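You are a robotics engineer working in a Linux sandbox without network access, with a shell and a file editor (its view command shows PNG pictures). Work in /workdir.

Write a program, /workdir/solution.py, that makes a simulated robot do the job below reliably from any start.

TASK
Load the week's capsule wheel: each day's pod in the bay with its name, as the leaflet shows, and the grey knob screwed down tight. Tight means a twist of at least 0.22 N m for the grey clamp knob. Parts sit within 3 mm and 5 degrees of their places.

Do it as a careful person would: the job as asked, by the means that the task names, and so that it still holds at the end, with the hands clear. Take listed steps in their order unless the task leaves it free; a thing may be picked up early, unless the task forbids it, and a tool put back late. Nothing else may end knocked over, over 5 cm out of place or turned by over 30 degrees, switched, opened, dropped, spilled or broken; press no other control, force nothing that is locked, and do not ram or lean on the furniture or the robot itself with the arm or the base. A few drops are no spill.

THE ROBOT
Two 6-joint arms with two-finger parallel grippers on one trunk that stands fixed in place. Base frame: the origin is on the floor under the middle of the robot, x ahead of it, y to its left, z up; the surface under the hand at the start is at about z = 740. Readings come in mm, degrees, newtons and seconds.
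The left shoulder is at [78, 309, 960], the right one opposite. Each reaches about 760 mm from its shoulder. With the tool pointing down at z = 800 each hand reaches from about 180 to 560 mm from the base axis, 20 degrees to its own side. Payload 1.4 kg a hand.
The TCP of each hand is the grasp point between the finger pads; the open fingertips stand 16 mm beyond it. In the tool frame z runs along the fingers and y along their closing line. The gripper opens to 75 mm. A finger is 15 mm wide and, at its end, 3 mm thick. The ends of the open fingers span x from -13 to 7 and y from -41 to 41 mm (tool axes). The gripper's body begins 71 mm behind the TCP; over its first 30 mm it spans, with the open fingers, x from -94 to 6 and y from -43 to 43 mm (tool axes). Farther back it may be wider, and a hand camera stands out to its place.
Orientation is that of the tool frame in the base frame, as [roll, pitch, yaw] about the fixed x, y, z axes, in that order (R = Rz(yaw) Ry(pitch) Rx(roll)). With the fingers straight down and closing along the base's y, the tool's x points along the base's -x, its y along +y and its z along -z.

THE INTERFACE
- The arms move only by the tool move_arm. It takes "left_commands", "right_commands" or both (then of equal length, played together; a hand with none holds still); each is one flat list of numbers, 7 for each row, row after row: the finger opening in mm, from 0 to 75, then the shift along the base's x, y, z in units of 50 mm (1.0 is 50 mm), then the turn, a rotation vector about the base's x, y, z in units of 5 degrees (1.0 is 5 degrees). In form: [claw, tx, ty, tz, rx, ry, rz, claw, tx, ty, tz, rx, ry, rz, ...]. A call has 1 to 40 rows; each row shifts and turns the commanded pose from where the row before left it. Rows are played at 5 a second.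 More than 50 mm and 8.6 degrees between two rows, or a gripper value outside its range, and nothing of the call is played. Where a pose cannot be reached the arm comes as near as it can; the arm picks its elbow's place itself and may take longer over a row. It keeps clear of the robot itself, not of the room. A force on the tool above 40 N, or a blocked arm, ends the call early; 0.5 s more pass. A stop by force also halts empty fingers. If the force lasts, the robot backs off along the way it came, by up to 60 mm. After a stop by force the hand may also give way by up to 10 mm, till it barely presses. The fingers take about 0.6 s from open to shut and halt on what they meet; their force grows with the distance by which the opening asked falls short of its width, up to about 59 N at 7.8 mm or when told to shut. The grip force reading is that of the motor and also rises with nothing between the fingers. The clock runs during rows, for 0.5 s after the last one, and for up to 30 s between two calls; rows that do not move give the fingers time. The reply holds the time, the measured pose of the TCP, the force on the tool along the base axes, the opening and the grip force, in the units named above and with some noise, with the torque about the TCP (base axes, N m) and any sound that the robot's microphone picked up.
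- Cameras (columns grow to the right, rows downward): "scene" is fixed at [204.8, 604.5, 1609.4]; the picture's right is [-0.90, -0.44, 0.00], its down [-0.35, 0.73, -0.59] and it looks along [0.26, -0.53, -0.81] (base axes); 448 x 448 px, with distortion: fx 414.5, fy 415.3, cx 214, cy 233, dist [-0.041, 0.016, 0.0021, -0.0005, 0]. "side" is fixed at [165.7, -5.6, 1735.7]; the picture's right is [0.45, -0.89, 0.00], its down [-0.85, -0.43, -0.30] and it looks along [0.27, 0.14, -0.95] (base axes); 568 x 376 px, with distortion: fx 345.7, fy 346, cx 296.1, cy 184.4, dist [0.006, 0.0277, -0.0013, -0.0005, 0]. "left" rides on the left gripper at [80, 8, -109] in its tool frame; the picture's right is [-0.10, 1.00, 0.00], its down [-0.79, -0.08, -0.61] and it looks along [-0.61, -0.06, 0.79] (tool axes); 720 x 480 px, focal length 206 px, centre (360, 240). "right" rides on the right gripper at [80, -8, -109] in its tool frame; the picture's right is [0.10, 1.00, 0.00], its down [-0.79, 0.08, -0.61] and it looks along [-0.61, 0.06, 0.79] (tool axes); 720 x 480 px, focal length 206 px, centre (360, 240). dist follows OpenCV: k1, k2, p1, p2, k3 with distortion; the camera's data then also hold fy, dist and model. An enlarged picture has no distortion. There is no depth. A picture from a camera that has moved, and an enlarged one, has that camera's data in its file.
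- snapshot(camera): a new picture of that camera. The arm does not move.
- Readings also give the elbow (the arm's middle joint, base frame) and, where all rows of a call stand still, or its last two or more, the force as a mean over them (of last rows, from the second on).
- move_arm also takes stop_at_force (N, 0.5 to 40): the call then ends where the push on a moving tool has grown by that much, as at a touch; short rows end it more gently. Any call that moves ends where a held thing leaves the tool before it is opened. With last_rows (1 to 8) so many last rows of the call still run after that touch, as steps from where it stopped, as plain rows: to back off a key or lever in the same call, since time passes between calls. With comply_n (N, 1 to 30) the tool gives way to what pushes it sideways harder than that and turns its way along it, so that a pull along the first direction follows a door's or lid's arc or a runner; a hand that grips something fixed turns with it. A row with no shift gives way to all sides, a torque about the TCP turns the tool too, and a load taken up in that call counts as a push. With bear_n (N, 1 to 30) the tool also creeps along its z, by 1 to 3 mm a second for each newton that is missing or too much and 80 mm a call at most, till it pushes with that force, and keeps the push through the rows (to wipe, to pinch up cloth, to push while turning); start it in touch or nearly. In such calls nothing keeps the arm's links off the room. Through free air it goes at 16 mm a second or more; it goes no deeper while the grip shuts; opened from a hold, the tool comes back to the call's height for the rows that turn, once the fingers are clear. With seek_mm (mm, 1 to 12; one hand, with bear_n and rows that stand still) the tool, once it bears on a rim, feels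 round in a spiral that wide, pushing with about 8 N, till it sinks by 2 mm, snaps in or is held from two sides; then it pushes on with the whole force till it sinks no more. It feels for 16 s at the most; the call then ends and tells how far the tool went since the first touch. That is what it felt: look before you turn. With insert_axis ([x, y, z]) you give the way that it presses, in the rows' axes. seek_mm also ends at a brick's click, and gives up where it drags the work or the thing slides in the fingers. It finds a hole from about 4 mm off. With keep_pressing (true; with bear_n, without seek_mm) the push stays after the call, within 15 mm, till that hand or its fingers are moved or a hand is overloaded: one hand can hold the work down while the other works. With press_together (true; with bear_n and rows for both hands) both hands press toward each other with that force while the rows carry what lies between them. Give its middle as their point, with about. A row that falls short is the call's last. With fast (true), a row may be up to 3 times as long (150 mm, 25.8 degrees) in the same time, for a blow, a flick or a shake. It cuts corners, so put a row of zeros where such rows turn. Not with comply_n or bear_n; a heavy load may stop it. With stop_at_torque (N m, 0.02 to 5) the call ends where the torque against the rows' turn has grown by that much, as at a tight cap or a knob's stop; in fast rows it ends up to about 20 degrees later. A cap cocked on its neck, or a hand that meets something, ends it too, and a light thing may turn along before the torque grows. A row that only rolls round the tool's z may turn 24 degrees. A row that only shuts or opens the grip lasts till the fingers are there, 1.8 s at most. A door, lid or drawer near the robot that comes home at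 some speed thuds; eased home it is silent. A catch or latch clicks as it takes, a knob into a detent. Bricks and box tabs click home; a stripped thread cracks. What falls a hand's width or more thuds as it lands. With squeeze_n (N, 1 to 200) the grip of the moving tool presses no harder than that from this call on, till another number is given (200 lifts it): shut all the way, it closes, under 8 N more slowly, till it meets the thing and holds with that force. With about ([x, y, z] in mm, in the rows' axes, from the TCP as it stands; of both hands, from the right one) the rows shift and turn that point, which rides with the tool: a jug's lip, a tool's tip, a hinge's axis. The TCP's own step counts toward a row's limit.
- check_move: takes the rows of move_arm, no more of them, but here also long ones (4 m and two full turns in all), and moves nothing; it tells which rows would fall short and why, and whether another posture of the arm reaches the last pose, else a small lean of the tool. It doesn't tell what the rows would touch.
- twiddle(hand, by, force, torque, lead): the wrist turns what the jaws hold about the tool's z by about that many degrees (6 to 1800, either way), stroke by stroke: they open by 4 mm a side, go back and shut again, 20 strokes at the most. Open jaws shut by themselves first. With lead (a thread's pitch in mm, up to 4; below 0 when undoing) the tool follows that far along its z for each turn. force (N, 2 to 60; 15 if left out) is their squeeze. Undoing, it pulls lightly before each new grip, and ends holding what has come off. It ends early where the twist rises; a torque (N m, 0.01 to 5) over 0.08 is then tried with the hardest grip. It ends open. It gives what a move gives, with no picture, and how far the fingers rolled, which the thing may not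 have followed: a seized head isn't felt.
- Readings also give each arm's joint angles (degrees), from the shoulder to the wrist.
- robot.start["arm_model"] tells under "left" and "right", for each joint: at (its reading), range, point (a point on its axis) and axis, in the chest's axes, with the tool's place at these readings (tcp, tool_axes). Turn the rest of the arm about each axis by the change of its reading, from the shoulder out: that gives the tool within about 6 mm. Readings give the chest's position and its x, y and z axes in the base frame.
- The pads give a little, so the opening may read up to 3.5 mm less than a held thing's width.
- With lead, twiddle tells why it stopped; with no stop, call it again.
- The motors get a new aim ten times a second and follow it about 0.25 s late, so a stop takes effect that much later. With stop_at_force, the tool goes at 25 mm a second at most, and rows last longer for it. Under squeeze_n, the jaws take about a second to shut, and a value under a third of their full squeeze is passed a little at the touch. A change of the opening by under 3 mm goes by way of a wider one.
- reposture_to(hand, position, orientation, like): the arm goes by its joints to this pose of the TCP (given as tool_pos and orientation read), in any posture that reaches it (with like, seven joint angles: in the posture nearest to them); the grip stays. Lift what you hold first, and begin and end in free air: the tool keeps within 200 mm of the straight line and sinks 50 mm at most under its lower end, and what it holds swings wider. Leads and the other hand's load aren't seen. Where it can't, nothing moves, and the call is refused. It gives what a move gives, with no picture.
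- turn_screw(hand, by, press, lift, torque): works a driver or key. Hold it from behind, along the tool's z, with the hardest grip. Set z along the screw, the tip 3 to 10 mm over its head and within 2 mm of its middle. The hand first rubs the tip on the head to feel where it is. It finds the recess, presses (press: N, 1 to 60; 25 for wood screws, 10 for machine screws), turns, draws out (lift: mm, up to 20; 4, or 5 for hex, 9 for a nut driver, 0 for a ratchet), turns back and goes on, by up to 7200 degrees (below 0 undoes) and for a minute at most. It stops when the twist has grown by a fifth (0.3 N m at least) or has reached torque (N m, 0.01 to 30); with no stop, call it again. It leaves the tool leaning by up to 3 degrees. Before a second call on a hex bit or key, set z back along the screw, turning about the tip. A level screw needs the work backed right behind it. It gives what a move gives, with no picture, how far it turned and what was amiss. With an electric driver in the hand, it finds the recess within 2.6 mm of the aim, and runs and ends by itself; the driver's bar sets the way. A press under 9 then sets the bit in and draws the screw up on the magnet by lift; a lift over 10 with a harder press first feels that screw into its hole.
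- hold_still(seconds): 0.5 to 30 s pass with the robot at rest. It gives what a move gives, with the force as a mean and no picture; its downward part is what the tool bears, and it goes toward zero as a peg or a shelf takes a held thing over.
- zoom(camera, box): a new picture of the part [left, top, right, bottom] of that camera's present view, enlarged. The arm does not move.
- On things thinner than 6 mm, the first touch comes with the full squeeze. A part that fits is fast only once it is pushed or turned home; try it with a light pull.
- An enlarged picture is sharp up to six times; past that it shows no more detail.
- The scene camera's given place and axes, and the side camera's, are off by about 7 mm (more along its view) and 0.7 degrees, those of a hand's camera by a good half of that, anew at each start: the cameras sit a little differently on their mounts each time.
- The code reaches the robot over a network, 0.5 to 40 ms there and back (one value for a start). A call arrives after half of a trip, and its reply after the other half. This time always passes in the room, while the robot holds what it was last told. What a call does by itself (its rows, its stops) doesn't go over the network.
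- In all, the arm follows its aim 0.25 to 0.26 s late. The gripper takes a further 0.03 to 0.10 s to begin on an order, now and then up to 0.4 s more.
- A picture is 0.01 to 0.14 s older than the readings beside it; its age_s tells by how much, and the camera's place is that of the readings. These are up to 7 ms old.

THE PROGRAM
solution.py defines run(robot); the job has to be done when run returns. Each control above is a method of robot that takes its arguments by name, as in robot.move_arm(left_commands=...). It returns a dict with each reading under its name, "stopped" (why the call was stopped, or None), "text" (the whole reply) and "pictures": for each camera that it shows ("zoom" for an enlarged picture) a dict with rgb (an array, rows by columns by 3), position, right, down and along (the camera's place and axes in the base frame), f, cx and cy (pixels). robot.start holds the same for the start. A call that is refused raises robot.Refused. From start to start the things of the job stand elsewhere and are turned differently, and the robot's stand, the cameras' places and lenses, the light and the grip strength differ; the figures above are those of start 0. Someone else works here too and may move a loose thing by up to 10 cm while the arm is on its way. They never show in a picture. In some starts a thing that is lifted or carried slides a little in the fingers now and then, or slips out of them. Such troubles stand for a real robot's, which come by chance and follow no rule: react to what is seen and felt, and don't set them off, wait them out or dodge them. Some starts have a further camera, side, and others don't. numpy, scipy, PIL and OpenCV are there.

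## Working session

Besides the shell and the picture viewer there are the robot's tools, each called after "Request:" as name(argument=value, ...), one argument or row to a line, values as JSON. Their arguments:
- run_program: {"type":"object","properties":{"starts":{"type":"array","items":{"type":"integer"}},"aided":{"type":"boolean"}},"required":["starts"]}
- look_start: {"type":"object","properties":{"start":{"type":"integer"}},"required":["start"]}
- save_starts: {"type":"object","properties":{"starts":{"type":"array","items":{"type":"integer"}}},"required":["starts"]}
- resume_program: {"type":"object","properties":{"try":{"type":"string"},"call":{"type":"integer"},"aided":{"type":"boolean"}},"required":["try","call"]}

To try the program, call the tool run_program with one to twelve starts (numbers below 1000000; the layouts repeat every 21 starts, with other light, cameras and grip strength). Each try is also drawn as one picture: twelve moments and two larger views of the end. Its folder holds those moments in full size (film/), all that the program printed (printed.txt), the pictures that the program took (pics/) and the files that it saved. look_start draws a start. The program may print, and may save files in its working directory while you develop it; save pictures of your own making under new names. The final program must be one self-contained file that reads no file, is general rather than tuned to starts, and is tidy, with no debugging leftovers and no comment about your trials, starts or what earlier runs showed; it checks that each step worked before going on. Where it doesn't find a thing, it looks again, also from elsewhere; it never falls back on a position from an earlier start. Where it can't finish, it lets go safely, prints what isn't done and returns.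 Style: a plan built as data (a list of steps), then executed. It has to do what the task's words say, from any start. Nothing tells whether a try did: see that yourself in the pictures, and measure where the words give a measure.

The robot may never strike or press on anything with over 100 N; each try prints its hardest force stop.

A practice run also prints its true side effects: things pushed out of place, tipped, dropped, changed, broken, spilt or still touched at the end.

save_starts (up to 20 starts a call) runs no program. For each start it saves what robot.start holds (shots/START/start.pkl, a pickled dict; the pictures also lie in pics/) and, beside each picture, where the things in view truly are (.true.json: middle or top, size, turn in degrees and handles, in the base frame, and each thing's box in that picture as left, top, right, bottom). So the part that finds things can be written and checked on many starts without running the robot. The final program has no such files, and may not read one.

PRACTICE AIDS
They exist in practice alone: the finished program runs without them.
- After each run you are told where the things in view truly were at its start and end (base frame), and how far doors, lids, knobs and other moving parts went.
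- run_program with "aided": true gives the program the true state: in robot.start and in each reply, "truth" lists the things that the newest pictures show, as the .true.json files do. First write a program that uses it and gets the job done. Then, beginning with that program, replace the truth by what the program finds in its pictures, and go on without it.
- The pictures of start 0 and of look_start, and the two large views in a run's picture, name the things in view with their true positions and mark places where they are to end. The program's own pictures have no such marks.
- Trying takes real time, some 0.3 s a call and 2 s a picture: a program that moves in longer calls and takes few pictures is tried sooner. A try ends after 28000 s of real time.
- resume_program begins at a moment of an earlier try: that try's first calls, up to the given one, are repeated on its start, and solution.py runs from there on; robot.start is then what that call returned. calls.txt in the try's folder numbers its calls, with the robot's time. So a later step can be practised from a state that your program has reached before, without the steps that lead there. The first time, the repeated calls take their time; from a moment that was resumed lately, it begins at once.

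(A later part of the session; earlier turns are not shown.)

View /workdir/runs/002_start1/pics/000_scene.png

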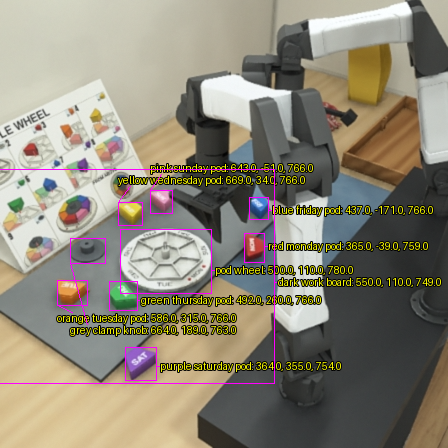

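```bash
cd /workdir; cat > tab.py <<'E'
import json,glob,pickle,sys
for s in range(21):
    T={}
    fs=glob.glob(f'shots/{s}/pics/*.true.json')
    if not fs: continue
    for f in fs:
        for t in json.load(open(f))['things']:
            T[t['name']]=t
    d=pickle.load(open(f'shots/{s}/start.pkl','rb'))
    print('---',s,d['left_tool_pos'],d['right_tool_pos'],d['chest position'],list(d['pictures']), d['pictures']['scene']['position'],d['pictures']['scene']['rgb'].shape)
    for n,t in T.items():
        print('   ',n,t.get('centre'),t.get('size'),'yaw',t.get('yaw'),'tilt',t.get('tilt'),{k:v for k,v in t.items() if k not in('name','centre','size','yaw','tilt','box')})
E
python3 tab.py
```

```text
--- 0 [282.5, 436.9, 971.3] [320.1, -231.1, 971.9] [0.0, -0.0, 959.9] ['scene', 'right', 'left', 'side'] [ 204.8  604.5 1609.4] (448, 448, 3)
    red monday pod [415.0, -161.0, 754.0] [65.0, 40.0, 28.0] yaw -62.0 tilt 0 {'foot_top_z': [740.0, 768.0]}
    orange tuesday pod [590.0, 406.0, 766.0] [65.0, 40.0, 28.0] yaw 178.0 tilt 0 {'foot_top_z': [752.0, 780.0]}
    yellow wednesday pod [518.0, -131.0, 766.0] [65.0, 40.0, 28.0] yaw 98.0 tilt 0 {'foot_top_z': [752.0, 780.0]}
    green thursday pod [505.0, 464.0, 754.0] [65.0, 40.0, 28.0] yaw -176.0 tilt 0 {'foot_top_z': [740.0, 768.0]}
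    blue friday pod [685.0, -127.0, 766.0] [65.0, 40.0, 28.0] yaw -76.0 tilt 0 {'foot_top_z': [752.0, 780.0]}
    purple saturday pod [409.0, 274.0, 754.0] [65.0, 40.0, 28.0] yaw -16.0 tilt 0 {'foot_top_z': [740.0, 768.0]}
    pink sunday pod [412.0, -30.0, 758.0] [65.0, 40.0, 28.0] yaw -3.0 tilt 15 {'foot_top_z': [735.0, 781.0]}
    grey clamp knob [583.0, 328.0, 763.0] [80.0, 80.0, 22.0] yaw 0.0 tilt 0 {'foot_top_z': [752.0, 774.0]}
    divider [565.0, -500.0, 774.0] [189.0, 8.0, 58.0] yaw 0.0 tilt 0 {'foot_top_z': [745.0, 803.0]}
    slotted block [565.0, -500.0, 750.0] [80.0, 40.0, 20.0] yaw 0.0 tilt 0 {'foot_top_z': [740.0, 760.0]}
--- 1 [302.3, 142.3, 972.9] [311.8, -118.9, 972.2] [0.2, -0.0, 959.9] ['scene', 'right', 'left', 'side'] [-149.2  841.7 1620.7] (448, 448, 3)
    red monday pod [365.0, -39.0, 759.0] [65.0, 40.0, 28.0] yaw 128.0 tilt 18 {'foot_top_z': [734.0, 785.0]}
    orange tuesday pod [586.0, 315.0, 766.0] [65.0, 40.0, 28.0] yaw 27.0 tilt 0 {'foot_top_z': [752.0, 780.0]}
    yellow wednesday pod [669.0, 34.0, 766.0] [65.0, 40.0, 28.0] yaw 167.0 tilt 0 {'foot_top_z': [752.0, 780.0]}
    green thursday pod [492.0, 260.0, 766.0] [65.0, 40.0, 28.0] yaw -18.0 tilt 0 {'foot_top_z': [752.0, 780.0]}
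    blue friday pod [437.0, -171.0, 766.0] [65.0, 40.0, 28.0] yaw 160.0 tilt 0 {'foot_top_z': [752.0, 780.0]}
    purple saturday pod [364.0, 355.0, 754.0] [65.0, 40.0, 28.0] yaw -98.0 tilt 0 {'foot_top_z': [740.0, 768.0]}
    pink sunday pod [643.0, -51.0, 766.0] [65.0, 40.0, 28.0] yaw 166.0 tilt 0 {'foot_top_z': [752.0, 780.0]}
    grey clamp knob [664.0, 189.0, 763.0] [80.0, 80.0, 22.0] yaw -167.0 tilt 0 {'foot_top_z': [752.0, 774.0]}
    pod wheel [500.0, 110.0, 780.0] [200.0, 200.0, 56.0] yaw -90.0 tilt 0 {'foot_top_z': [752.0, 808.0]}
    dark work board [550.0, 110.0, 749.0] [630.0, 320.0, 18.0] yaw -90.0 tilt 0 {'foot_top_z': [740.0, 758.0]}
--- 2 [271.5, 450.1, 1014.0] [341.0, -198.8, 971.9] [0.2, 0.1, 959.9] ['scene', 'right', 'left', 'side'] [  20.2  752.4 1885.5] (448, 448, 3)
    red monday pod [359.0, 19.0, 758.0] [65.0, 40.0, 28.0] yaw 9.0 tilt 14 {'foot_top_z': [735.0, 781.0]}
    orange tuesday pod [355.0, 351.0, 754.0] [65.0, 40.0, 28.0] yaw -89.0 tilt 0 {'foot_top_z': [740.0, 768.0]}
    yellow wednesday pod [626.0, -100.0, 766.0] [65.0, 40.0, 28.0] yaw -55.0 tilt 0 {'foot_top_z': [752.0, 780.0]}
    green thursday pod [650.0, 100.0, 766.0] [65.0, 40.0, 28.0] yaw -158.0 tilt 0 {'foot_top_z': [752.0, 780.0]}
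    blue friday pod [474.0, -91.0, 766.0] [65.0, 40.0, 28.0] yaw 5.0 tilt 0 {'foot_top_z': [752.0, 780.0]}
    purple saturday pod [643.0, 230.0, 766.0] [65.0, 40.0, 28.0] yaw 70.0 tilt 0 {'foot_top_z': [752.0, 780.0]}
    pink sunday pod [355.0, -126.0, 758.0] [65.0, 40.0, 28.0] yaw 163.0 tilt 13 {'foot_top_z': [736.0, 780.0]}
    grey clamp knob [573.0, 390.0, 763.0] [80.0, 80.0, 22.0] yaw -165.0 tilt 0 {'foot_top_z': [752.0, 774.0]}
    divider [515.0, -450.0, 774.0] [189.0, 8.0, 58.0] yaw 0.0 tilt 0 {'foot_top_z': [745.0, 803.0]}
    slotted block [515.0, -450.0, 750.0] [80.0, 40.0, 20.0] yaw 0.0 tilt 0 {'foot_top_z': [740.0, 760.0]}
    pod wheel [500.0, 160.0, 780.0] [200.0, 200.0, 56.0] yaw -90.0 tilt 0 {'foot_top_z': [752.0, 808.0]}
--- 3 [271.1, 451.0, 971.1] [285.0, -173.8, 1011.8] [-0.1, -0.1, 959.9] ['scene', 'right', 'left', 'side'] [ 313.7 -625.  1347.8] (448, 448, 3)
    red monday pod [482.0, 210.0, 766.0] [65.0, 40.0, 28.0] yaw -158.0 tilt 0 {'foot_top_z': [752.0, 780.0]}
    orange tuesday pod [645.0, 387.0, 763.0] [65.0, 40.0, 28.0] yaw -117.0 tilt 16 {'foot_top_z': [739.0, 787.0]}
    yellow wednesday pod [410.0, -167.0, 754.0] [65.0, 40.0, 28.0] yaw -92.0 tilt 0 {'foot_top_z': [740.0, 768.0]}
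    green thursday pod [396.0, 294.0, 754.0] [65.0, 40.0, 28.0] yaw 110.0 tilt 0 {'foot_top_z': [740.0, 768.0]}
    blue friday pod [481.0, -134.0, 766.0] [65.0, 40.0, 28.0] yaw -43.0 tilt 0 {'foot_top_z': [752.0, 780.0]}
    purple saturday pod [509.0, 358.0, 766.0] [65.0, 40.0, 28.0] yaw -106.0 tilt 0 {'foot_top_z': [752.0, 780.0]}
    pink sunday pod [706.0, -133.0, 766.0] [65.0, 40.0, 28.0] yaw -79.0 tilt 0 {'foot_top_z': [752.0, 780.0]}
    grey clamp knob [607.0, 284.0, 763.0] [80.0, 80.0, 22.0] yaw -176.0 tilt 0 {'foot_top_z': [752.0, 774.0]}
    green t-shirt [371.0, 800.0, 770.0] None yaw None tilt None {'corners': [[257.0, 791.0, 755.0], [305.0, 716.0, 764.0], [477.0, 745.0, 758.0], [378.0, 917.0, 772.0]], 'top_z': 825.0, 'own_corners': [[271.0, 816.0, 746.0], [415.0, 882.0, 753.0], [413.0, 854.0, 745.0], [291.0, 758.0, 745.0]], 'lies_open': 0.22, 'neck': [406.0, 781.0, 754.0]}
    pod wheel [550.0, 60.0, 780.0] [200.0, 200.0, 56.0] yaw -90.0 tilt 0 {'foot_top_z': [752.0, 808.0]}
--- 4 [272.3, 10.4, 973.4] [319.0, -232.5, 1025.5] [0.1, 0.1, 960.0] ['scene', 'right', 'left', 'side'] [-417.7 1650.3 2067.8] (448, 448, 3)
    red monday pod [643.0, -180.0, 766.0] [65.0, 40.0, 28.0] yaw -105.0 tilt 0 {'foot_top_z': [752.0, 780.0]}
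    orange tuesday pod [600.0, 319.0, 766.0] [65.0, 40.0, 28.0] yaw 104.0 tilt 0 {'foot_top_z': [752.0, 780.0]}
    yellow wednesday pod [391.0, -268.0, 761.0] [65.0, 40.0, 28.0] yaw 110.0 tilt 27 {'foot_top_z': [731.0, 791.0]}
    green thursday pod [355.0, 267.0, 758.0] [65.0, 40.0, 28.0] yaw 169.0 tilt 12 {'foot_top_z': [736.0, 779.0]}
    blue friday pod [503.0, -285.0, 754.0] [65.0, 40.0, 28.0] yaw 31.0 tilt 0 {'foot_top_z': [740.0, 768.0]}
    purple saturday pod [460.0, 413.0, 754.0] [65.0, 40.0, 28.0] yaw -110.0 tilt 0 {'foot_top_z': [740.0, 768.0]}
    pink sunday pod [451.0, -146.0, 766.0] [65.0, 40.0, 28.0] yaw 98.0 tilt 0 {'foot_top_z': [752.0, 780.0]}
    grey clamp knob [570.0, 230.0, 763.0] [80.0, 80.0, 22.0] yaw -90.0 tilt 0 {'foot_top_z': [752.0, 774.0]}
    pod wheel [500.0, 60.0, 780.0] [200.0, 200.0, 56.0] yaw -90.0 tilt 0 {'foot_top_z': [752.0, 808.0]}
    dark work board [550.0, 60.0, 749.0] [630.0, 320.0, 18.0] yaw -90.0 tilt 0 {'foot_top_z': [740.0, 758.0]}
    divider [515.0, -550.0, 774.0] [189.0, 8.0, 58.0] yaw 0.0 tilt 0 {'foot_top_z': [745.0, 803.0]}
--- 5 [284.9, 430.5, 1011.7] [293.8, -158.7, 1030.0] [0.1, 0.0, 960.0] ['scene', 'right', 'left', 'side'] [ 650.2  876.2 1365.6] (448, 448, 3)
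    red monday pod [504.0, -101.0, 766.0] [65.0, 40.0, 28.0] yaw -177.0 tilt 0 {'foot_top_z': [752.0, 780.0]}
    orange tuesday pod [549.0, 456.0, 754.0] [65.0, 40.0, 28.0] yaw 137.0 tilt 0 {'foot_top_z': [740.0, 768.0]}
    yellow wednesday pod [592.0, -63.0, 766.0] [65.0, 40.0, 28.0] yaw 77.0 tilt 0 {'foot_top_z': [752.0, 780.0]}
    green thursday pod [526.0, 272.0, 766.0] [65.0, 40.0, 28.0] yaw -161.0 tilt 0 {'foot_top_z': [752.0, 780.0]}
    blue friday pod [386.0, -235.0, 754.0] [65.0, 40.0, 28.0] yaw 10.0 tilt 0 {'foot_top_z': [740.0, 768.0]}
    purple saturday pod [637.0, 370.0, 766.0] [65.0, 40.0, 28.0] yaw -20.0 tilt 0 {'foot_top_z': [752.0, 780.0]}
    pink sunday pod [646.0, -138.0, 766.0] [65.0, 40.0, 28.0] yaw -174.0 tilt 0 {'foot_top_z': [752.0, 780.0]}
    grey clamp knob [394.0, 416.0, 763.0] [80.0, 80.0, 22.0] yaw -129.0 tilt 0 {'foot_top_z': [752.0, 774.0]}
    pod wheel [500.0, 110.0, 780.0] [200.0, 200.0, 56.0] yaw -90.0 tilt 0 {'foot_top_z': [752.0, 808.0]}
--- 6 [287.4, 168.3, 1025.4] [262.3, -80.3, 1006.3] [0.0, -0.1, 959.9] ['scene', 'right', 'left', 'side'] [ -11.8 1247.9 2104.2] (448, 448, 3)
    red monday pod [347.0, 0.0, 754.0] [65.0, 40.0, 28.0] yaw 165.0 tilt 0 {'foot_top_z': [740.0, 768.0]}
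    orange tuesday pod [489.0, 518.0, 754.0] [65.0, 40.0, 28.0] yaw -104.0 tilt 0 {'foot_top_z': [740.0, 768.0]}
    yellow wednesday pod [660.0, 201.0, 766.0] [65.0, 40.0, 28.0] yaw -92.0 tilt 0 {'foot_top_z': [752.0, 780.0]}
    green thursday pod [618.0, 463.0, 766.0] [65.0, 40.0, 28.0] yaw -15.0 tilt 0 {'foot_top_z': [752.0, 780.0]}
    blue friday pod [352.0, 129.0, 754.0] [65.0, 40.0, 28.0] yaw -83.0 tilt 0 {'foot_top_z': [740.0, 768.0]}
    purple saturday pod [395.0, 485.0, 763.0] [65.0, 40.0, 28.0] yaw -100.0 tilt 18 {'foot_top_z': [739.0, 788.0]}
    pink sunday pod [370.0, -116.0, 762.0] [65.0, 40.0, 28.0] yaw -34.0 tilt 13 {'foot_top_z': [739.0, 784.0]}
    grey clamp knob [623.0, 355.0, 763.0] [80.0, 80.0, 22.0] yaw 113.0 tilt 0 {'foot_top_z': [752.0, 774.0]}
    pod wheel [500.0, 160.0, 780.0] [200.0, 200.0, 56.0] yaw -90.0 tilt 0 {'foot_top_z': [752.0, 808.0]}
    dark work board [550.0, 160.0, 749.0] [630.0, 320.0, 18.0] yaw -90.0 tilt 0 {'foot_top_z': [740.0, 758.0]}
--- 7 [271.2, 448.0, 970.3] [304.0, -137.0, 972.2] [0.0, -0.1, 959.8] ['scene', 'right', 'left', 'side'] [  58.7  773.7 1928. ] (448, 448, 3)
    red monday pod [439.0, -59.0, 766.0] [65.0, 40.0, 28.0] yaw -99.0 tilt 0 {'foot_top_z': [752.0, 780.0]}
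    orange tuesday pod [588.0, 473.0, 766.0] [65.0, 40.0, 28.0] yaw 28.0 tilt 0 {'foot_top_z': [752.0, 780.0]}
    yellow wednesday pod [574.0, -154.0, 766.0] [65.0, 40.0, 28.0] yaw 87.0 tilt 0 {'foot_top_z': [752.0, 780.0]}
    green thursday pod [506.0, 517.0, 754.0] [65.0, 40.0, 28.0] yaw 87.0 tilt 0 {'foot_top_z': [740.0, 768.0]}
    blue friday pod [360.0, 74.0, 754.0] [65.0, 40.0, 28.0] yaw -95.0 tilt 0 {'foot_top_z': [740.0, 768.0]}
    purple saturday pod [426.0, 508.0, 754.0] [65.0, 40.0, 28.0] yaw 96.0 tilt 0 {'foot_top_z': [740.0, 768.0]}
    pink sunday pod [416.0, -193.0, 758.0] [65.0, 40.0, 28.0] yaw -117.0 tilt 12 {'foot_top_z': [736.0, 779.0]}
    grey clamp knob [530.0, 361.0, 763.0] [80.0, 80.0, 22.0] yaw -13.0 tilt 0 {'foot_top_z': [752.0, 774.0]}
    pod wheel [500.0, 160.0, 780.0] [200.0, 200.0, 56.0] yaw -90.0 tilt 0 {'foot_top_z': [752.0, 808.0]}
    divider [515.0, -450.0, 774.0] [189.0, 8.0, 58.0] yaw 0.0 tilt 0 {'foot_top_z': [745.0, 803.0]}
    slotted block [515.0, -450.0, 750.0] [80.0, 40.0, 20.0] yaw 0.0 tilt 0 {'foot_top_z': [740.0, 760.0]}
    dark work board [550.0, 160.0, 749.0] [630.0, 320.0, 18.0] yaw -90.0 tilt 0 {'foot_top_z': [740.0, 758.0]}
--- 8 [310.0, 123.5, 1001.3] [297.9, -150.4, 1028.4] [-0.0, 0.1, 959.9] ['scene', 'right', 'left', 'side'] [ 383.7  688.3 1577.4] (448, 448, 3)
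    red monday pod [471.0, -97.0, 766.0] [65.0, 40.0, 28.0] yaw -149.0 tilt 0 {'foot_top_z': [752.0, 780.0]}
    orange tuesday pod [408.0, 386.0, 758.0] [65.0, 40.0, 28.0] yaw 57.0 tilt 14 {'foot_top_z': [736.0, 781.0]}
    yellow wednesday pod [721.0, 109.0, 766.0] [65.0, 40.0, 28.0] yaw -81.0 tilt 0 {'foot_top_z': [752.0, 780.0]}
    green thursday pod [460.0, 255.0, 766.0] [65.0, 40.0, 28.0] yaw -154.0 tilt 0 {'foot_top_z': [752.0, 780.0]}
    blue friday pod [699.0, -118.0, 766.0] [65.0, 40.0, 28.0] yaw -173.0 tilt 0 {'foot_top_z': [752.0, 780.0]}
    purple saturday pod [397.0, 141.0, 754.0] [65.0, 40.0, 28.0] yaw 158.0 tilt 0 {'foot_top_z': [740.0, 768.0]}
    pink sunday pod [471.0, -193.0, 766.0] [65.0, 40.0, 28.0] yaw 26.0 tilt 0 {'foot_top_z': [752.0, 780.0]}
    grey clamp knob [553.0, 417.0, 763.0] [80.0, 80.0, 22.0] yaw -109.0 tilt 0 {'foot_top_z': [752.0, 774.0]}
    pod wheel [550.0, 110.0, 780.0] [200.0, 200.0, 56.0] yaw -90.0 tilt 0 {'foot_top_z': [752.0, 808.0]}
    dark work board [600.0, 110.0, 749.0] [630.0, 320.0, 18.0] yaw -90.0 tilt 0 {'foot_top_z': [740.0, 758.0]}
--- 9 [257.8, 467.2, 970.6] [255.3, -93.4, 1012.0] [0.0, -0.0, 960.1] ['scene', 'right', 'left', 'side'] [ 363.  -446.6 1531.6] (448, 448, 3)
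    red monday pod [409.0, 38.0, 754.0] [65.0, 40.0, 28.0] yaw -114.0 tilt 0 {'foot_top_z': [740.0, 768.0]}
    orange tuesday pod [439.0, 550.0, 754.0] [65.0, 40.0, 28.0] yaw -168.0 tilt 0 {'foot_top_z': [740.0, 768.0]}
    yellow wednesday pod [615.0, -140.0, 754.0] [65.0, 40.0, 28.0] yaw 24.0 tilt 0 {'foot_top_z': [740.0, 768.0]}
    green thursday pod [714.0, 198.0, 766.0] [65.0, 40.0, 28.0] yaw -9.0 tilt 0 {'foot_top_z': [752.0, 780.0]}
    blue friday pod [538.0, 50.0, 766.0] [65.0, 40.0, 28.0] yaw 21.0 tilt 0 {'foot_top_z': [752.0, 780.0]}
    purple saturday pod [404.0, 374.0, 754.0] [65.0, 40.0, 28.0] yaw -14.0 tilt 0 {'foot_top_z': [740.0, 768.0]}
    pink sunday pod [498.0, -81.0, 766.0] [65.0, 40.0, 28.0] yaw 175.0 tilt 0 {'foot_top_z': [752.0, 780.0]}
    grey clamp knob [590.0, 492.0, 763.0] [80.0, 80.0, 22.0] yaw -128.0 tilt 0 {'foot_top_z': [752.0, 774.0]}
    pod wheel [550.0, 210.0, 780.0] [200.0, 200.0, 56.0] yaw -90.0 tilt 0 {'foot_top_z': [752.0, 808.0]}
--- 10 [263.9, 459.4, 970.9] [314.1, -112.3, 971.6] [-0.1, 0.1, 960.0] ['scene', 'right', 'left', 'side'] [  77.1  841.9 1353.8] (448, 448, 3)
    red monday pod [475.0, 11.0, 766.0] [65.0, 40.0, 28.0] yaw 104.0 tilt 0 {'foot_top_z': [752.0, 780.0]}
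    orange tuesday pod [499.0, 362.0, 766.0] [65.0, 40.0, 28.0] yaw -128.0 tilt 0 {'foot_top_z': [752.0, 780.0]}
    yellow wednesday pod [559.0, -135.0, 754.0] [65.0, 40.0, 28.0] yaw 7.0 tilt 0 {'foot_top_z': [740.0, 768.0]}
    green thursday pod [640.0, 477.0, 766.0] [65.0, 40.0, 28.0] yaw 107.0 tilt 0 {'foot_top_z': [752.0, 780.0]}
    blue friday pod [381.0, -127.0, 759.0] [65.0, 40.0, 28.0] yaw 106.0 tilt 18 {'foot_top_z': [734.0, 784.0]}
    purple saturday pod [348.0, 399.0, 754.0] [65.0, 40.0, 28.0] yaw 164.0 tilt 0 {'foot_top_z': [740.0, 768.0]}
    pink sunday pod [371.0, -6.0, 762.0] [65.0, 40.0, 28.0] yaw -166.0 tilt 14 {'foot_top_z': [739.0, 784.0]}
    grey clamp knob [618.0, 374.0, 763.0] [80.0, 80.0, 22.0] yaw 171.0 tilt 0 {'foot_top_z': [752.0, 774.0]}
    pod wheel [500.0, 210.0, 780.0] [200.0, 200.0, 56.0] yaw -90.0 tilt 0 {'foot_top_z': [752.0, 808.0]}
    divider [515.0, -400.0, 774.0] [189.0, 8.0, 58.0] yaw 0.0 tilt 0 {'foot_top_z': [745.0, 803.0]}
    slotted block [515.0, -400.0, 750.0] [80.0, 40.0, 20.0] yaw 0.0 tilt 0 {'foot_top_z': [740.0, 760.0]}
    dark work board [550.0, 210.0, 749.0] [630.0, 320.0, 18.0] yaw -90.0 tilt 0 {'foot_top_z': [740.0, 758.0]}
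--- 11 [288.2, 419.1, 970.2] [326.9, -222.7, 972.2] [-0.1, 0.2, 960.0] ['scene', 'right', 'left', 'side'] [ 554.4  584.1 1625.1] (448, 448, 3)
    red monday pod [345.0, -172.0, 754.0] [65.0, 40.0, 28.0] yaw 43.0 tilt 0 {'foot_top_z': [740.0, 768.0]}
    orange tuesday pod [511.0, 222.0, 766.0] [65.0, 40.0, 28.0] yaw -91.0 tilt 0 {'foot_top_z': [752.0, 780.0]}
    yellow wednesday pod [546.0, -175.0, 766.0] [65.0, 40.0, 28.0] yaw 55.0 tilt 0 {'foot_top_z': [752.0, 780.0]}
    green thursday pod [619.0, 364.0, 766.0] [65.0, 40.0, 28.0] yaw -9.0 tilt 0 {'foot_top_z': [752.0, 780.0]}
    blue friday pod [357.0, -89.0, 754.0] [65.0, 40.0, 28.0] yaw -84.0 tilt 0 {'foot_top_z': [740.0, 768.0]}
    purple saturday pod [438.0, 273.0, 766.0] [65.0, 40.0, 28.0] yaw 95.0 tilt 0 {'foot_top_z': [752.0, 780.0]}
    pink sunday pod [509.0, -85.0, 766.0] [65.0, 40.0, 28.0] yaw -2.0 tilt 0 {'foot_top_z': [752.0, 780.0]}
    grey clamp knob [645.0, 233.0, 763.0] [80.0, 80.0, 22.0] yaw 142.0 tilt 0 {'foot_top_z': [752.0, 774.0]}
    pod wheel [500.0, 60.0, 780.0] [200.0, 200.0, 56.0] yaw -90.0 tilt 0 {'foot_top_z': [752.0, 808.0]}
    divider [515.0, -550.0, 774.0] [189.0, 8.0, 58.0] yaw 0.0 tilt 0 {'foot_top_z': [745.0, 803.0]}
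    dark work board [550.0, 60.0, 749.0] [630.0, 320.0, 18.0] yaw -90.0 tilt 0 {'foot_top_z': [740.0, 758.0]}
    green t-shirt [321.0, 800.0, 770.0] None yaw None tilt None {'corners': [[207.0, 791.0, 755.0], [255.0, 716.0, 764.0], [427.0, 745.0, 758.0], [328.0, 917.0, 772.0]], 'top_z': 825.0, 'own_corners': [[221.0, 816.0, 746.0], [365.0, 882.0, 753.0], [363.0, 854.0, 745.0], [241.0, 758.0, 745.0]], 'lies_open': 0.22, 'neck': [356.0, 781.0, 754.0]}
    slotted block [515.0, -550.0, 750.0] [80.0, 40.0, 20.0] yaw 0.0 tilt 0 {'foot_top_z': [740.0, 760.0]}
--- 12 [297.8, 401.7, 972.6] [288.5, -265.6, 972.4] [-0.1, 0.1, 960.0] ['scene', 'right', 'left', 'side'] [ 186.8  770.7 1903.3] (448, 448, 3)
    red monday pod [351.0, -114.0, 754.0] [65.0, 40.0, 28.0] yaw 46.0 tilt 0 {'foot_top_z': [740.0, 768.0]}
    orange tuesday pod [363.0, 362.0, 754.0] [65.0, 40.0, 28.0] yaw -63.0 tilt 0 {'foot_top_z': [740.0, 768.0]}
    yellow wednesday pod [433.0, -253.0, 766.0] [65.0, 40.0, 28.0] yaw 104.0 tilt 0 {'foot_top_z': [752.0, 780.0]}
    green thursday pod [452.0, 395.0, 760.0] [65.0, 40.0, 28.0] yaw 31.0 tilt 18 {'foot_top_z': [736.0, 784.0]}
    blue friday pod [645.0, -153.0, 766.0] [65.0, 40.0, 28.0] yaw -47.0 tilt 0 {'foot_top_z': [752.0, 780.0]}
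    purple saturday pod [544.0, 410.0, 754.0] [65.0, 40.0, 28.0] yaw 155.0 tilt 0 {'foot_top_z': [740.0, 768.0]}
    pink sunday pod [350.0, -199.0, 754.0] [65.0, 40.0, 28.0] yaw 14.0 tilt 0 {'foot_top_z': [740.0, 768.0]}
    grey clamp knob [642.0, 265.0, 763.0] [80.0, 80.0, 22.0] yaw 124.0 tilt 0 {'foot_top_z': [752.0, 774.0]}
    divider [515.0, -550.0, 774.0] [189.0, 8.0, 58.0] yaw 0.0 tilt 0 {'foot_top_z': [745.0, 803.0]}
    slotted block [515.0, -550.0, 750.0] [80.0, 40.0, 20.0] yaw 0.0 tilt 0 {'foot_top_z': [740.0, 760.0]}
    pod wheel [500.0, 60.0, 780.0] [200.0, 200.0, 56.0] yaw -90.0 tilt 0 {'foot_top_z': [752.0, 808.0]}
    green t-shirt [321.0, 800.0, 770.0] None yaw None tilt None {'corners': [[207.0, 791.0, 755.0], [255.0, 716.0, 764.0], [427.0, 745.0, 758.0], [328.0, 917.0, 772.0]], 'top_z': 825.0, 'own_corners': [[221.0, 816.0, 746.0], [365.0, 882.0, 753.0], [363.0, 854.0, 745.0], [241.0, 758.0, 745.0]], 'lies_open': 0.22, 'neck': [356.0, 781.0, 754.0]}
--- 13 [278.7, 442.8, 971.0] [301.4, -142.1, 996.3] [-0.1, -0.0, 959.9] ['scene', 'right', 'left', 'side'] [ 800.8 -449.  1515. ] (448, 448, 3)
    red monday pod [352.0, -67.0, 754.0] [65.0, 40.0, 28.0] yaw -26.0 tilt 0 {'foot_top_z': [740.0, 768.0]}
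    orange tuesday pod [615.0, 278.0, 766.0] [65.0, 40.0, 28.0] yaw -84.0 tilt 0 {'foot_top_z': [752.0, 780.0]}
    yellow wednesday pod [581.0, -234.0, 754.0] [65.0, 40.0, 28.0] yaw 169.0 tilt 0 {'foot_top_z': [740.0, 768.0]}
    green thursday pod [406.0, 284.0, 766.0] [65.0, 40.0, 28.0] yaw -123.0 tilt 0 {'foot_top_z': [752.0, 780.0]}
    blue friday pod [664.0, 88.0, 766.0] [65.0, 40.0, 28.0] yaw -42.0 tilt 0 {'foot_top_z': [752.0, 780.0]}
    purple saturday pod [450.0, 442.0, 762.0] [65.0, 40.0, 28.0] yaw 125.0 tilt 14 {'foot_top_z': [739.0, 785.0]}
    pink sunday pod [394.0, -160.0, 766.0] [65.0, 40.0, 28.0] yaw -91.0 tilt 0 {'foot_top_z': [752.0, 780.0]}
    grey clamp knob [637.0, 391.0, 763.0] [80.0, 80.0, 22.0] yaw 169.0 tilt 0 {'foot_top_z': [752.0, 774.0]}
    pod wheel [500.0, 110.0, 780.0] [200.0, 200.0, 56.0] yaw -90.0 tilt 0 {'foot_top_z': [752.0, 808.0]}
    dark work board [550.0, 110.0, 749.0] [630.0, 320.0, 18.0] yaw -90.0 tilt 0 {'foot_top_z': [740.0, 758.0]}
--- 14 [303.8, 393.6, 970.5] [304.3, -252.0, 1007.7] [0.1, 0.1, 959.9] ['scene', 'right', 'left', 'side'] [ 102.9 -687.4 1896.2] (448, 448, 3)
    red monday pod [466.0, -348.0, 754.0] [65.0, 40.0, 28.0] yaw -37.0 tilt 0 {'foot_top_z': [740.0, 768.0]}
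    orange tuesday pod [358.0, 234.0, 754.0] [65.0, 40.0, 28.0] yaw -140.0 tilt 0 {'foot_top_z': [740.0, 768.0]}
    yellow wednesday pod [367.0, -247.0, 760.0] [65.0, 40.0, 28.0] yaw -46.0 tilt 23 {'foot_top_z': [739.0, 781.0]}
    green thursday pod [459.0, 199.0, 766.0] [65.0, 40.0, 28.0] yaw -29.0 tilt 0 {'foot_top_z': [752.0, 780.0]}
    blue friday pod [642.0, -124.0, 766.0] [65.0, 40.0, 28.0] yaw 3.0 tilt 0 {'foot_top_z': [752.0, 780.0]}
    purple saturday pod [524.0, 369.0, 754.0] [65.0, 40.0, 28.0] yaw -85.0 tilt 0 {'foot_top_z': [740.0, 768.0]}
    pink sunday pod [351.0, -59.0, 754.0] [65.0, 40.0, 28.0] yaw -4.0 tilt 0 {'foot_top_z': [740.0, 768.0]}
    grey clamp knob [570.0, 250.0, 763.0] [80.0, 80.0, 22.0] yaw 0.0 tilt 0 {'foot_top_z': [752.0, 774.0]}
    green t-shirt [321.0, 750.0, 770.0] None yaw None tilt None {'corners': [[207.0, 741.0, 755.0], [255.0, 666.0, 764.0], [427.0, 695.0, 758.0], [328.0, 867.0, 772.0]], 'top_z': 825.0, 'own_corners': [[221.0, 766.0, 746.0], [365.0, 832.0, 753.0], [363.0, 804.0, 745.0], [241.0, 708.0, 745.0]], 'lies_open': 0.22, 'neck': [356.0, 731.0, 754.0]}
    pod wheel [500.0, 10.0, 780.0] [200.0, 200.0, 56.0] yaw -90.0 tilt 0 {'foot_top_z': [752.0, 808.0]}
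    dark work board [550.0, 10.0, 749.0] [630.0, 320.0, 18.0] yaw -90.0 tilt 0 {'foot_top_z': [740.0, 758.0]}
--- 15 [279.2, 437.5, 1010.0] [322.8, -227.5, 1007.8] [0.0, 0.0, 960.0] ['scene', 'right', 'left', 'side'] [ 593.8  797.3 1359.2] (448, 448, 3)
    red monday pod [399.0, -60.0, 766.0] [65.0, 40.0, 28.0] yaw 26.0 tilt 0 {'foot_top_z': [752.0, 780.0]}
    orange tuesday pod [363.0, 410.0, 759.0] [65.0, 40.0, 28.0] yaw 138.0 tilt 17 {'foot_top_z': [734.0, 783.0]}
    yellow wednesday pod [489.0, -246.0, 754.0] [65.0, 40.0, 28.0] yaw 92.0 tilt 0 {'foot_top_z': [740.0, 768.0]}
    green thursday pod [357.0, 264.0, 754.0] [65.0, 40.0, 28.0] yaw -11.0 tilt 0 {'foot_top_z': [740.0, 768.0]}
    blue friday pod [661.0, 23.0, 766.0] [65.0, 40.0, 28.0] yaw 137.0 tilt 0 {'foot_top_z': [752.0, 780.0]}
    purple saturday pod [663.0, 245.0, 766.0] [65.0, 40.0, 28.0] yaw 169.0 tilt 0 {'foot_top_z': [752.0, 780.0]}
    pink sunday pod [567.0, -150.0, 766.0] [65.0, 40.0, 28.0] yaw 130.0 tilt 0 {'foot_top_z': [752.0, 780.0]}
    grey clamp knob [532.0, 323.0, 763.0] [80.0, 80.0, 22.0] yaw 123.0 tilt 0 {'foot_top_z': [752.0, 774.0]}
    divider [515.0, -500.0, 774.0] [189.0, 8.0, 58.0] yaw 0.0 tilt 0 {'foot_top_z': [745.0, 803.0]}
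    slotted block [515.0, -500.0, 750.0] [80.0, 40.0, 20.0] yaw 0.0 tilt 0 {'foot_top_z': [740.0, 760.0]}
--- 16 [287.1, 420.6, 991.7] [303.8, -251.4, 971.9] [-0.3, -0.1, 959.9] ['scene', 'right', 'left', 'side'] [  34.2 -630.2 1836.2] (448, 448, 3)
    red monday pod [365.0, -75.0, 754.0] [65.0, 40.0, 28.0] yaw -28.0 tilt 0 {'foot_top_z': [740.0, 768.0]}
    orange tuesday pod [510.0, 464.0, 754.0] [65.0, 40.0, 28.0] yaw -50.0 tilt 0 {'foot_top_z': [740.0, 768.0]}
    yellow wednesday pod [639.0, -116.0, 766.0] [65.0, 40.0, 28.0] yaw 54.0 tilt 0 {'foot_top_z': [752.0, 780.0]}
    green thursday pod [357.0, 402.0, 754.0] [65.0, 40.0, 28.0] yaw 118.0 tilt 0 {'foot_top_z': [740.0, 768.0]}
    blue friday pod [359.0, -161.0, 754.0] [65.0, 40.0, 28.0] yaw -74.0 tilt 0 {'foot_top_z': [740.0, 768.0]}
    purple saturday pod [348.0, 181.0, 754.0] [65.0, 40.0, 28.0] yaw 141.0 tilt 0 {'foot_top_z': [740.0, 768.0]}
    pink sunday pod [506.0, -240.0, 758.0] [65.0, 40.0, 28.0] yaw -127.0 tilt 14 {'foot_top_z': [736.0, 780.0]}
    grey clamp knob [644.0, 274.0, 763.0] [80.0, 80.0, 22.0] yaw 21.0 tilt 0 {'foot_top_z': [752.0, 774.0]}
    divider [515.0, -500.0, 774.0] [189.0, 8.0, 58.0] yaw 0.0 tilt 0 {'foot_top_z': [745.0, 803.0]}
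    slotted block [515.0, -500.0, 750.0] [80.0, 40.0, 20.0] yaw 0.0 tilt 0 {'foot_top_z': [740.0, 760.0]}
    pod wheel [500.0, 110.0, 780.0] [200.0, 200.0, 56.0] yaw -90.0 tilt 0 {'foot_top_z': [752.0, 808.0]}
--- 17 [275.3, 447.0, 1018.6] [297.2, -153.7, 971.9] [0.1, -0.1, 960.1] ['scene', 'right', 'left', 'side'] [ 869.9  670.1 1516.4] (448, 448, 3)
    red monday pod [543.0, -26.0, 766.0] [65.0, 40.0, 28.0] yaw 159.0 tilt 0 {'foot_top_z': [752.0, 780.0]}
    orange tuesday pod [493.0, 446.0, 766.0] [65.0, 40.0, 28.0] yaw -71.0 tilt 0 {'foot_top_z': [752.0, 780.0]}
    yellow wednesday pod [403.0, -146.0, 754.0] [65.0, 40.0, 28.0] yaw -179.0 tilt 0 {'foot_top_z': [740.0, 768.0]}
    green thursday pod [397.0, 125.0, 754.0] [65.0, 40.0, 28.0] yaw 164.0 tilt 0 {'foot_top_z': [740.0, 768.0]}
    blue friday pod [660.0, -141.0, 766.0] [65.0, 40.0, 28.0] yaw -40.0 tilt 0 {'foot_top_z': [752.0, 780.0]}
    purple saturday pod [489.0, 330.0, 766.0] [65.0, 40.0, 28.0] yaw 135.0 tilt 0 {'foot_top_z': [752.0, 780.0]}
    pink sunday pod [418.0, -50.0, 754.0] [65.0, 40.0, 28.0] yaw -27.0 tilt 0 {'foot_top_z': [740.0, 768.0]}
    grey clamp knob [673.0, 371.0, 763.0] [80.0, 80.0, 22.0] yaw -36.0 tilt 0 {'foot_top_z': [752.0, 774.0]}
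    divider [565.0, -450.0, 774.0] [189.0, 8.0, 58.0] yaw 0.0 tilt 0 {'foot_top_z': [745.0, 803.0]}
--- 18 [319.6, 95.0, 972.2] [344.5, -193.7, 971.9] [0.2, -0.1, 960.0] ['scene', 'right', 'left', 'side'] [ 357.8  734.2 1346.4] (448, 448, 3)
    red monday pod [486.0, -277.0, 754.0] [65.0, 40.0, 28.0] yaw 7.0 tilt 0 {'foot_top_z': [740.0, 768.0]}
    orange tuesday pod [477.0, 232.0, 766.0] [65.0, 40.0, 28.0] yaw -170.0 tilt 0 {'foot_top_z': [752.0, 780.0]}
    yellow wednesday pod [643.0, -157.0, 766.0] [65.0, 40.0, 28.0] yaw 169.0 tilt 0 {'foot_top_z': [752.0, 780.0]}
    green thursday pod [380.0, 227.0, 763.0] [65.0, 40.0, 28.0] yaw -123.0 tilt 18 {'foot_top_z': [739.0, 788.0]}
    blue friday pod [371.0, -141.0, 760.0] [65.0, 40.0, 28.0] yaw 123.0 tilt 19 {'foot_top_z': [736.0, 785.0]}
    purple saturday pod [563.0, 279.0, 766.0] [65.0, 40.0, 28.0] yaw 42.0 tilt 0 {'foot_top_z': [752.0, 780.0]}
    pink sunday pod [362.0, 13.0, 754.0] [65.0, 40.0, 28.0] yaw -99.0 tilt 0 {'foot_top_z': [740.0, 768.0]}
    grey clamp knob [657.0, 164.0, 763.0] [80.0, 80.0, 22.0] yaw -84.0 tilt 0 {'foot_top_z': [752.0, 774.0]}
    pod wheel [500.0, 60.0, 780.0] [200.0, 200.0, 56.0] yaw -90.0 tilt 0 {'foot_top_z': [752.0, 808.0]}
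    dark work board [550.0, 60.0, 749.0] [630.0, 320.0, 18.0] yaw -90.0 tilt 0 {'foot_top_z': [740.0, 758.0]}
    divider [515.0, -550.0, 774.0] [189.0, 8.0, 58.0] yaw 0.0 tilt 0 {'foot_top_z': [745.0, 803.0]}
--- 19 [316.3, 105.2, 972.3] [289.7, -167.7, 993.4] [-0.2, 0.1, 960.0] ['scene', 'right', 'left', 'side'] [ 487.1  733.5 1492.4] (448, 448, 3)
    red monday pod [605.0, -235.0, 754.0] [65.0, 40.0, 28.0] yaw -173.0 tilt 0 {'foot_top_z': [740.0, 768.0]}
    orange tuesday pod [482.0, 362.0, 766.0] [65.0, 40.0, 28.0] yaw 168.0 tilt 0 {'foot_top_z': [752.0, 780.0]}
    yellow wednesday pod [424.0, -51.0, 766.0] [65.0, 40.0, 28.0] yaw -18.0 tilt 0 {'foot_top_z': [752.0, 780.0]}
    green thursday pod [392.0, 282.0, 766.0] [65.0, 40.0, 28.0] yaw -170.0 tilt 0 {'foot_top_z': [752.0, 780.0]}
    blue friday pod [435.0, -129.0, 766.0] [65.0, 40.0, 28.0] yaw -173.0 tilt 0 {'foot_top_z': [752.0, 780.0]}
    purple saturday pod [354.0, 383.0, 760.0] [65.0, 40.0, 28.0] yaw -90.0 tilt 90 {'foot_top_z': [740.0, 780.0]}
    pink sunday pod [662.0, 0.0, 766.0] [65.0, 40.0, 28.0] yaw 36.0 tilt 0 {'foot_top_z': [752.0, 780.0]}
    grey clamp knob [668.0, 237.0, 763.0] [80.0, 80.0, 22.0] yaw -85.0 tilt 0 {'foot_top_z': [752.0, 774.0]}
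    pod wheel [500.0, 110.0, 780.0] [200.0, 200.0, 56.0] yaw -90.0 tilt 0 {'foot_top_z': [752.0, 808.0]}
    dark work board [550.0, 110.0, 749.0] [630.0, 320.0, 18.0] yaw -90.0 tilt 0 {'foot_top_z': [740.0, 758.0]}
```

Request:
save_starts(
  starts=[20],
)

```text
shots/20: start.pkl, pics/000_scene.true.json, pics/000_right.true.json, pics/000_left.true.json, pics/000_side.true.json
```

```bash
cd /workdir; python3 tab.py | tail -14; cat > mont.py <<'E'
import sys,cv2,numpy as np
def mont(files,out,cols=3,h=None,labels=True):
    ims=[]
    for f in files:
        im=cv2.imread(f)
        if im is None: continue
        if h: im=cv2.resize(im,(int(im.shape[1]*h/im.shape[0]),h),interpolation=cv2.INTER_AREA if h<im.shape[0] else cv2.INTER_CUBIC)
        if labels: cv2.putText(im,'/'.join(f.split('/')[-3:]).replace('pics/',''),(3,14),0,0.45,(0,255,255),1)
        ims.append(im)
    H=max(i.shape[0] for i in ims);W=max(i.shape[1] for i in ims)
    rows=(len(ims)+cols-1)//cols
    M=np.zeros((rows*H,cols*W,3),np.uint8)
    for k,i in enumerate(ims):
        M[k//cols*H:k//cols*H+i.shape[0],k%cols*W:k%cols*W+i.shape[1]]=i
    cv2.imwrite(out,M)
if __name__=='__main__':
    mont(sys.argv[4:],sys.argv[1],int(sys.argv[2]),int(sys.argv[3]) or None)
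E
mkdir -p v; python3 mont.py v/a.png 4 0 shots/{0,1,2,3,4,5,6,7,8,9,10,11}/pics/000_scene.png; python3 mont.py v/b.png 3 0 shots/{0,1,2,3,4,5,6,7,8}/pics/000_side.png
```

```text
    dark work board [550.0, 110.0, 749.0] [630.0, 320.0, 18.0] yaw -90.0 tilt 0 {'foot_top_z': [740.0, 758.0]}
--- 20 [269.4, 48.4, 972.2] [315.8, -240.1, 971.8] [-0.0, 0.1, 960.1] ['scene', 'right', 'left', 'side'] [ 320.6  842.1 1344.8] (448, 448, 3)
    red monday pod [431.0, -231.0, 754.0] [65.0, 40.0, 28.0] yaw 172.0 tilt 0 {'foot_top_z': [740.0, 768.0]}
    orange tuesday pod [357.0, 274.0, 758.0] [65.0, 40.0, 28.0] yaw 56.0 tilt 14 {'foot_top_z': [736.0, 780.0]}
    yellow wednesday pod [519.0, -203.0, 766.0] [65.0, 40.0, 28.0] yaw 53.0 tilt 0 {'foot_top_z': [752.0, 780.0]}
    green thursday pod [361.0, 411.0, 754.0] [65.0, 40.0, 28.0] yaw -35.0 tilt 0 {'foot_top_z': [740.0, 768.0]}
    blue friday pod [519.0, -97.0, 766.0] [65.0, 40.0, 28.0] yaw 87.0 tilt 0 {'foot_top_z': [752.0, 780.0]}
    purple saturday pod [618.0, 383.0, 766.0] [65.0, 40.0, 28.0] yaw 120.0 tilt 0 {'foot_top_z': [752.0, 780.0]}
    pink sunday pod [368.0, -79.0, 760.0] [65.0, 40.0, 28.0] yaw 119.0 tilt 17 {'foot_top_z': [737.0, 783.0]}
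    grey clamp knob [662.0, 73.0, 763.0] [80.0, 80.0, 22.0] yaw 12.0 tilt 0 {'foot_top_z': [752.0, 774.0]}
    pod wheel [500.0, 110.0, 780.0] [200.0, 200.0, 56.0] yaw -90.0 tilt 0 {'foot_top_z': [752.0, 808.0]}
    dark work board [550.0, 110.0, 749.0] [630.0, 320.0, 18.0] yaw -90.0 tilt 0 {'foot_top_z': [740.0, 758.0]}
    divider [515.0, -500.0, 774.0] [189.0, 8.0, 58.0] yaw 0.0 tilt 0 {'foot_top_z': [745.0, 803.0]}
    slotted block [515.0, -500.0, 750.0] [80.0, 40.0, 20.0] yaw 0.0 tilt 0 {'foot_top_z': [740.0, 760.0]}
```

View /workdir/v/a.png

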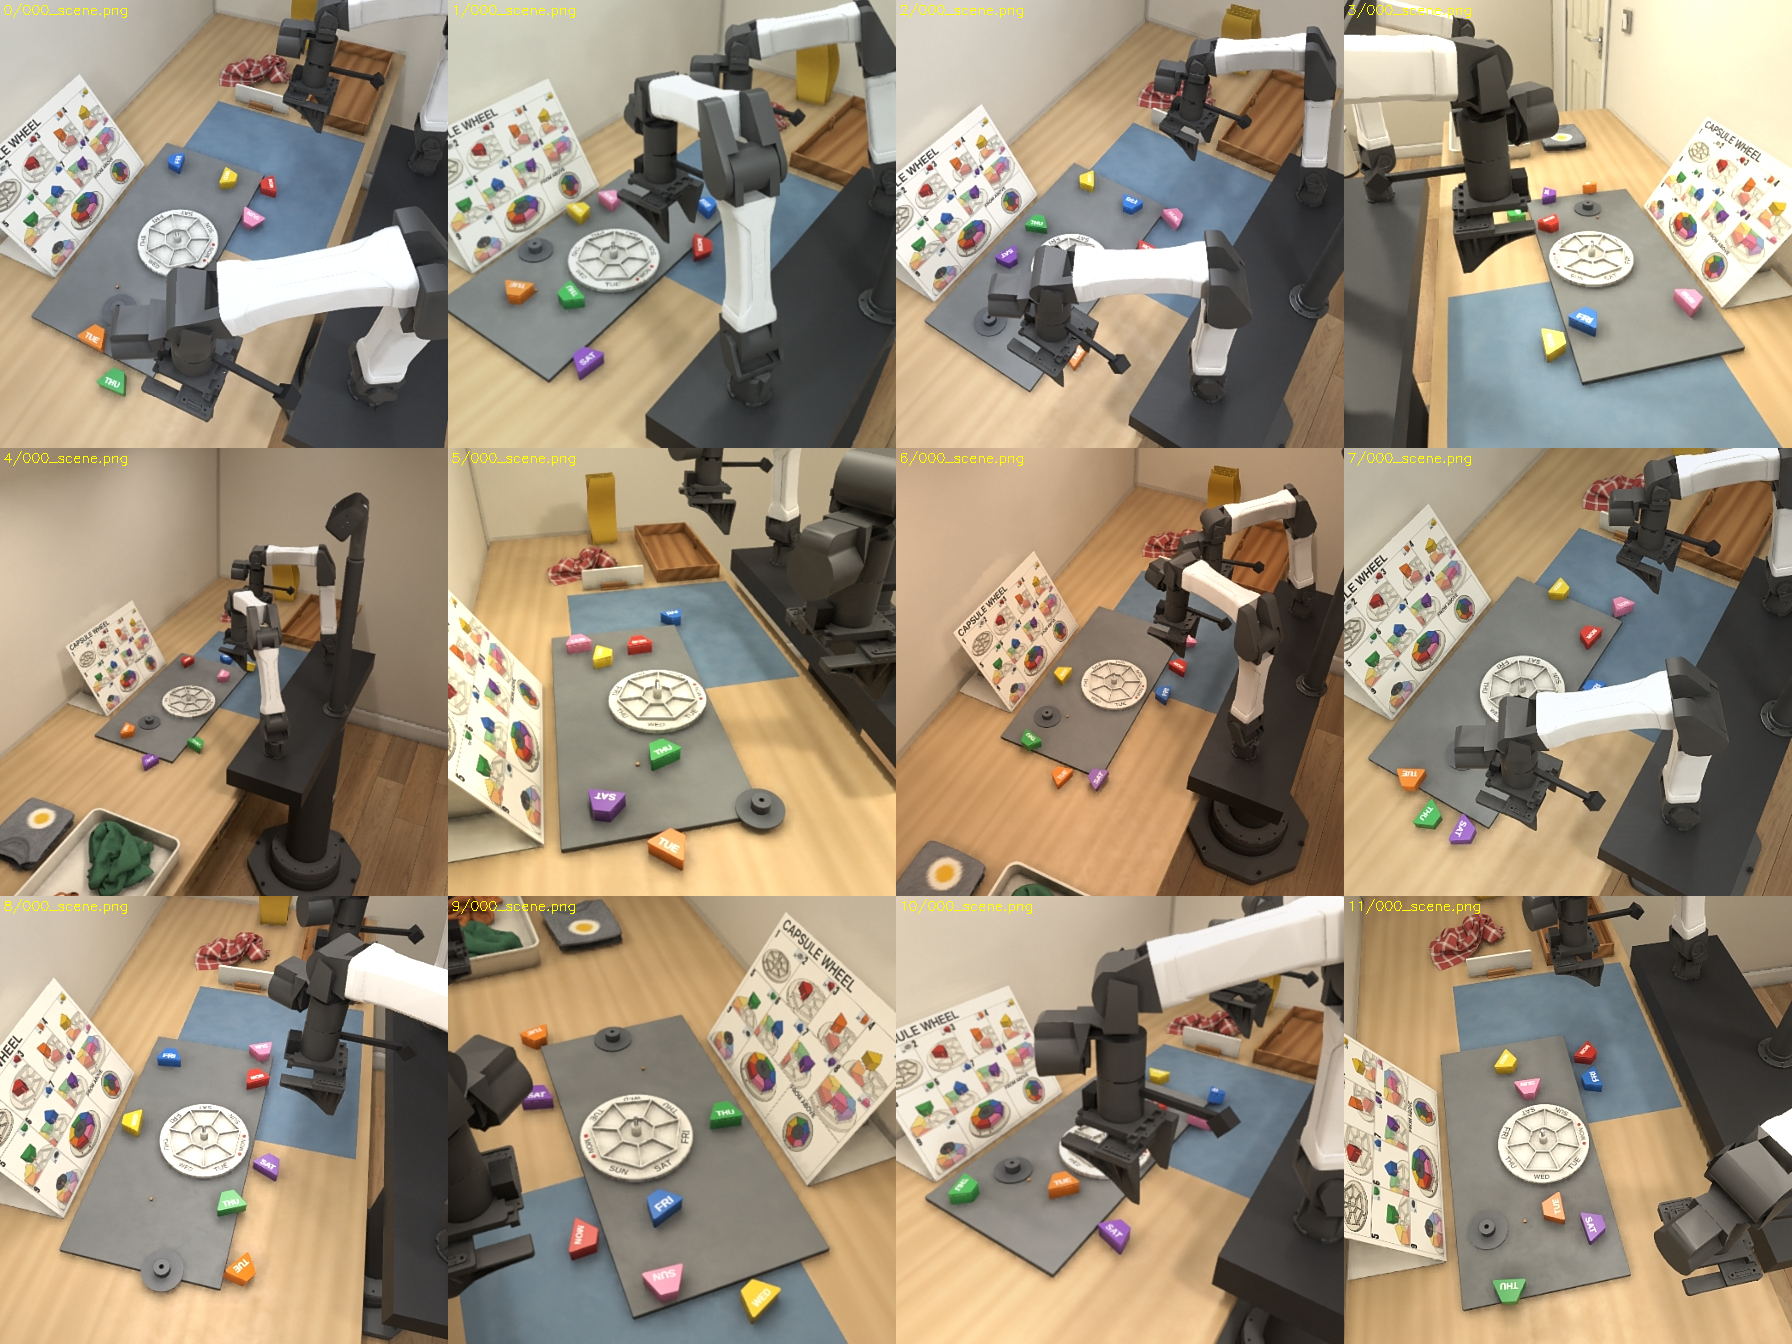

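```bash
cd /workdir; cat > solution.py <<'E'
import numpy as np
def run(robot):
    for cam,box in [('scene',[255,10,448,290]),('scene',[300,40,390,130]),('scene',[265,90,355,180]),('scene',[330,180,430,280]),('scene',[345,100,448,200]),('scene',[125,185,255,300]),('scene',[135,115,205,185]),('scene',[190,285,250,345])]:
        r=robot.zoom(camera=cam,box=box)
        p=r['pictures']
        print({k:{a:(b.shape if a=='rgb' else b) for a,b in v.items()} for k,v in p.items()})
    print(r['text'])
    print(r.keys())
    print([a for a in dir(robot) if not a.startswith('_')])
E
```

```text
(no output)
```

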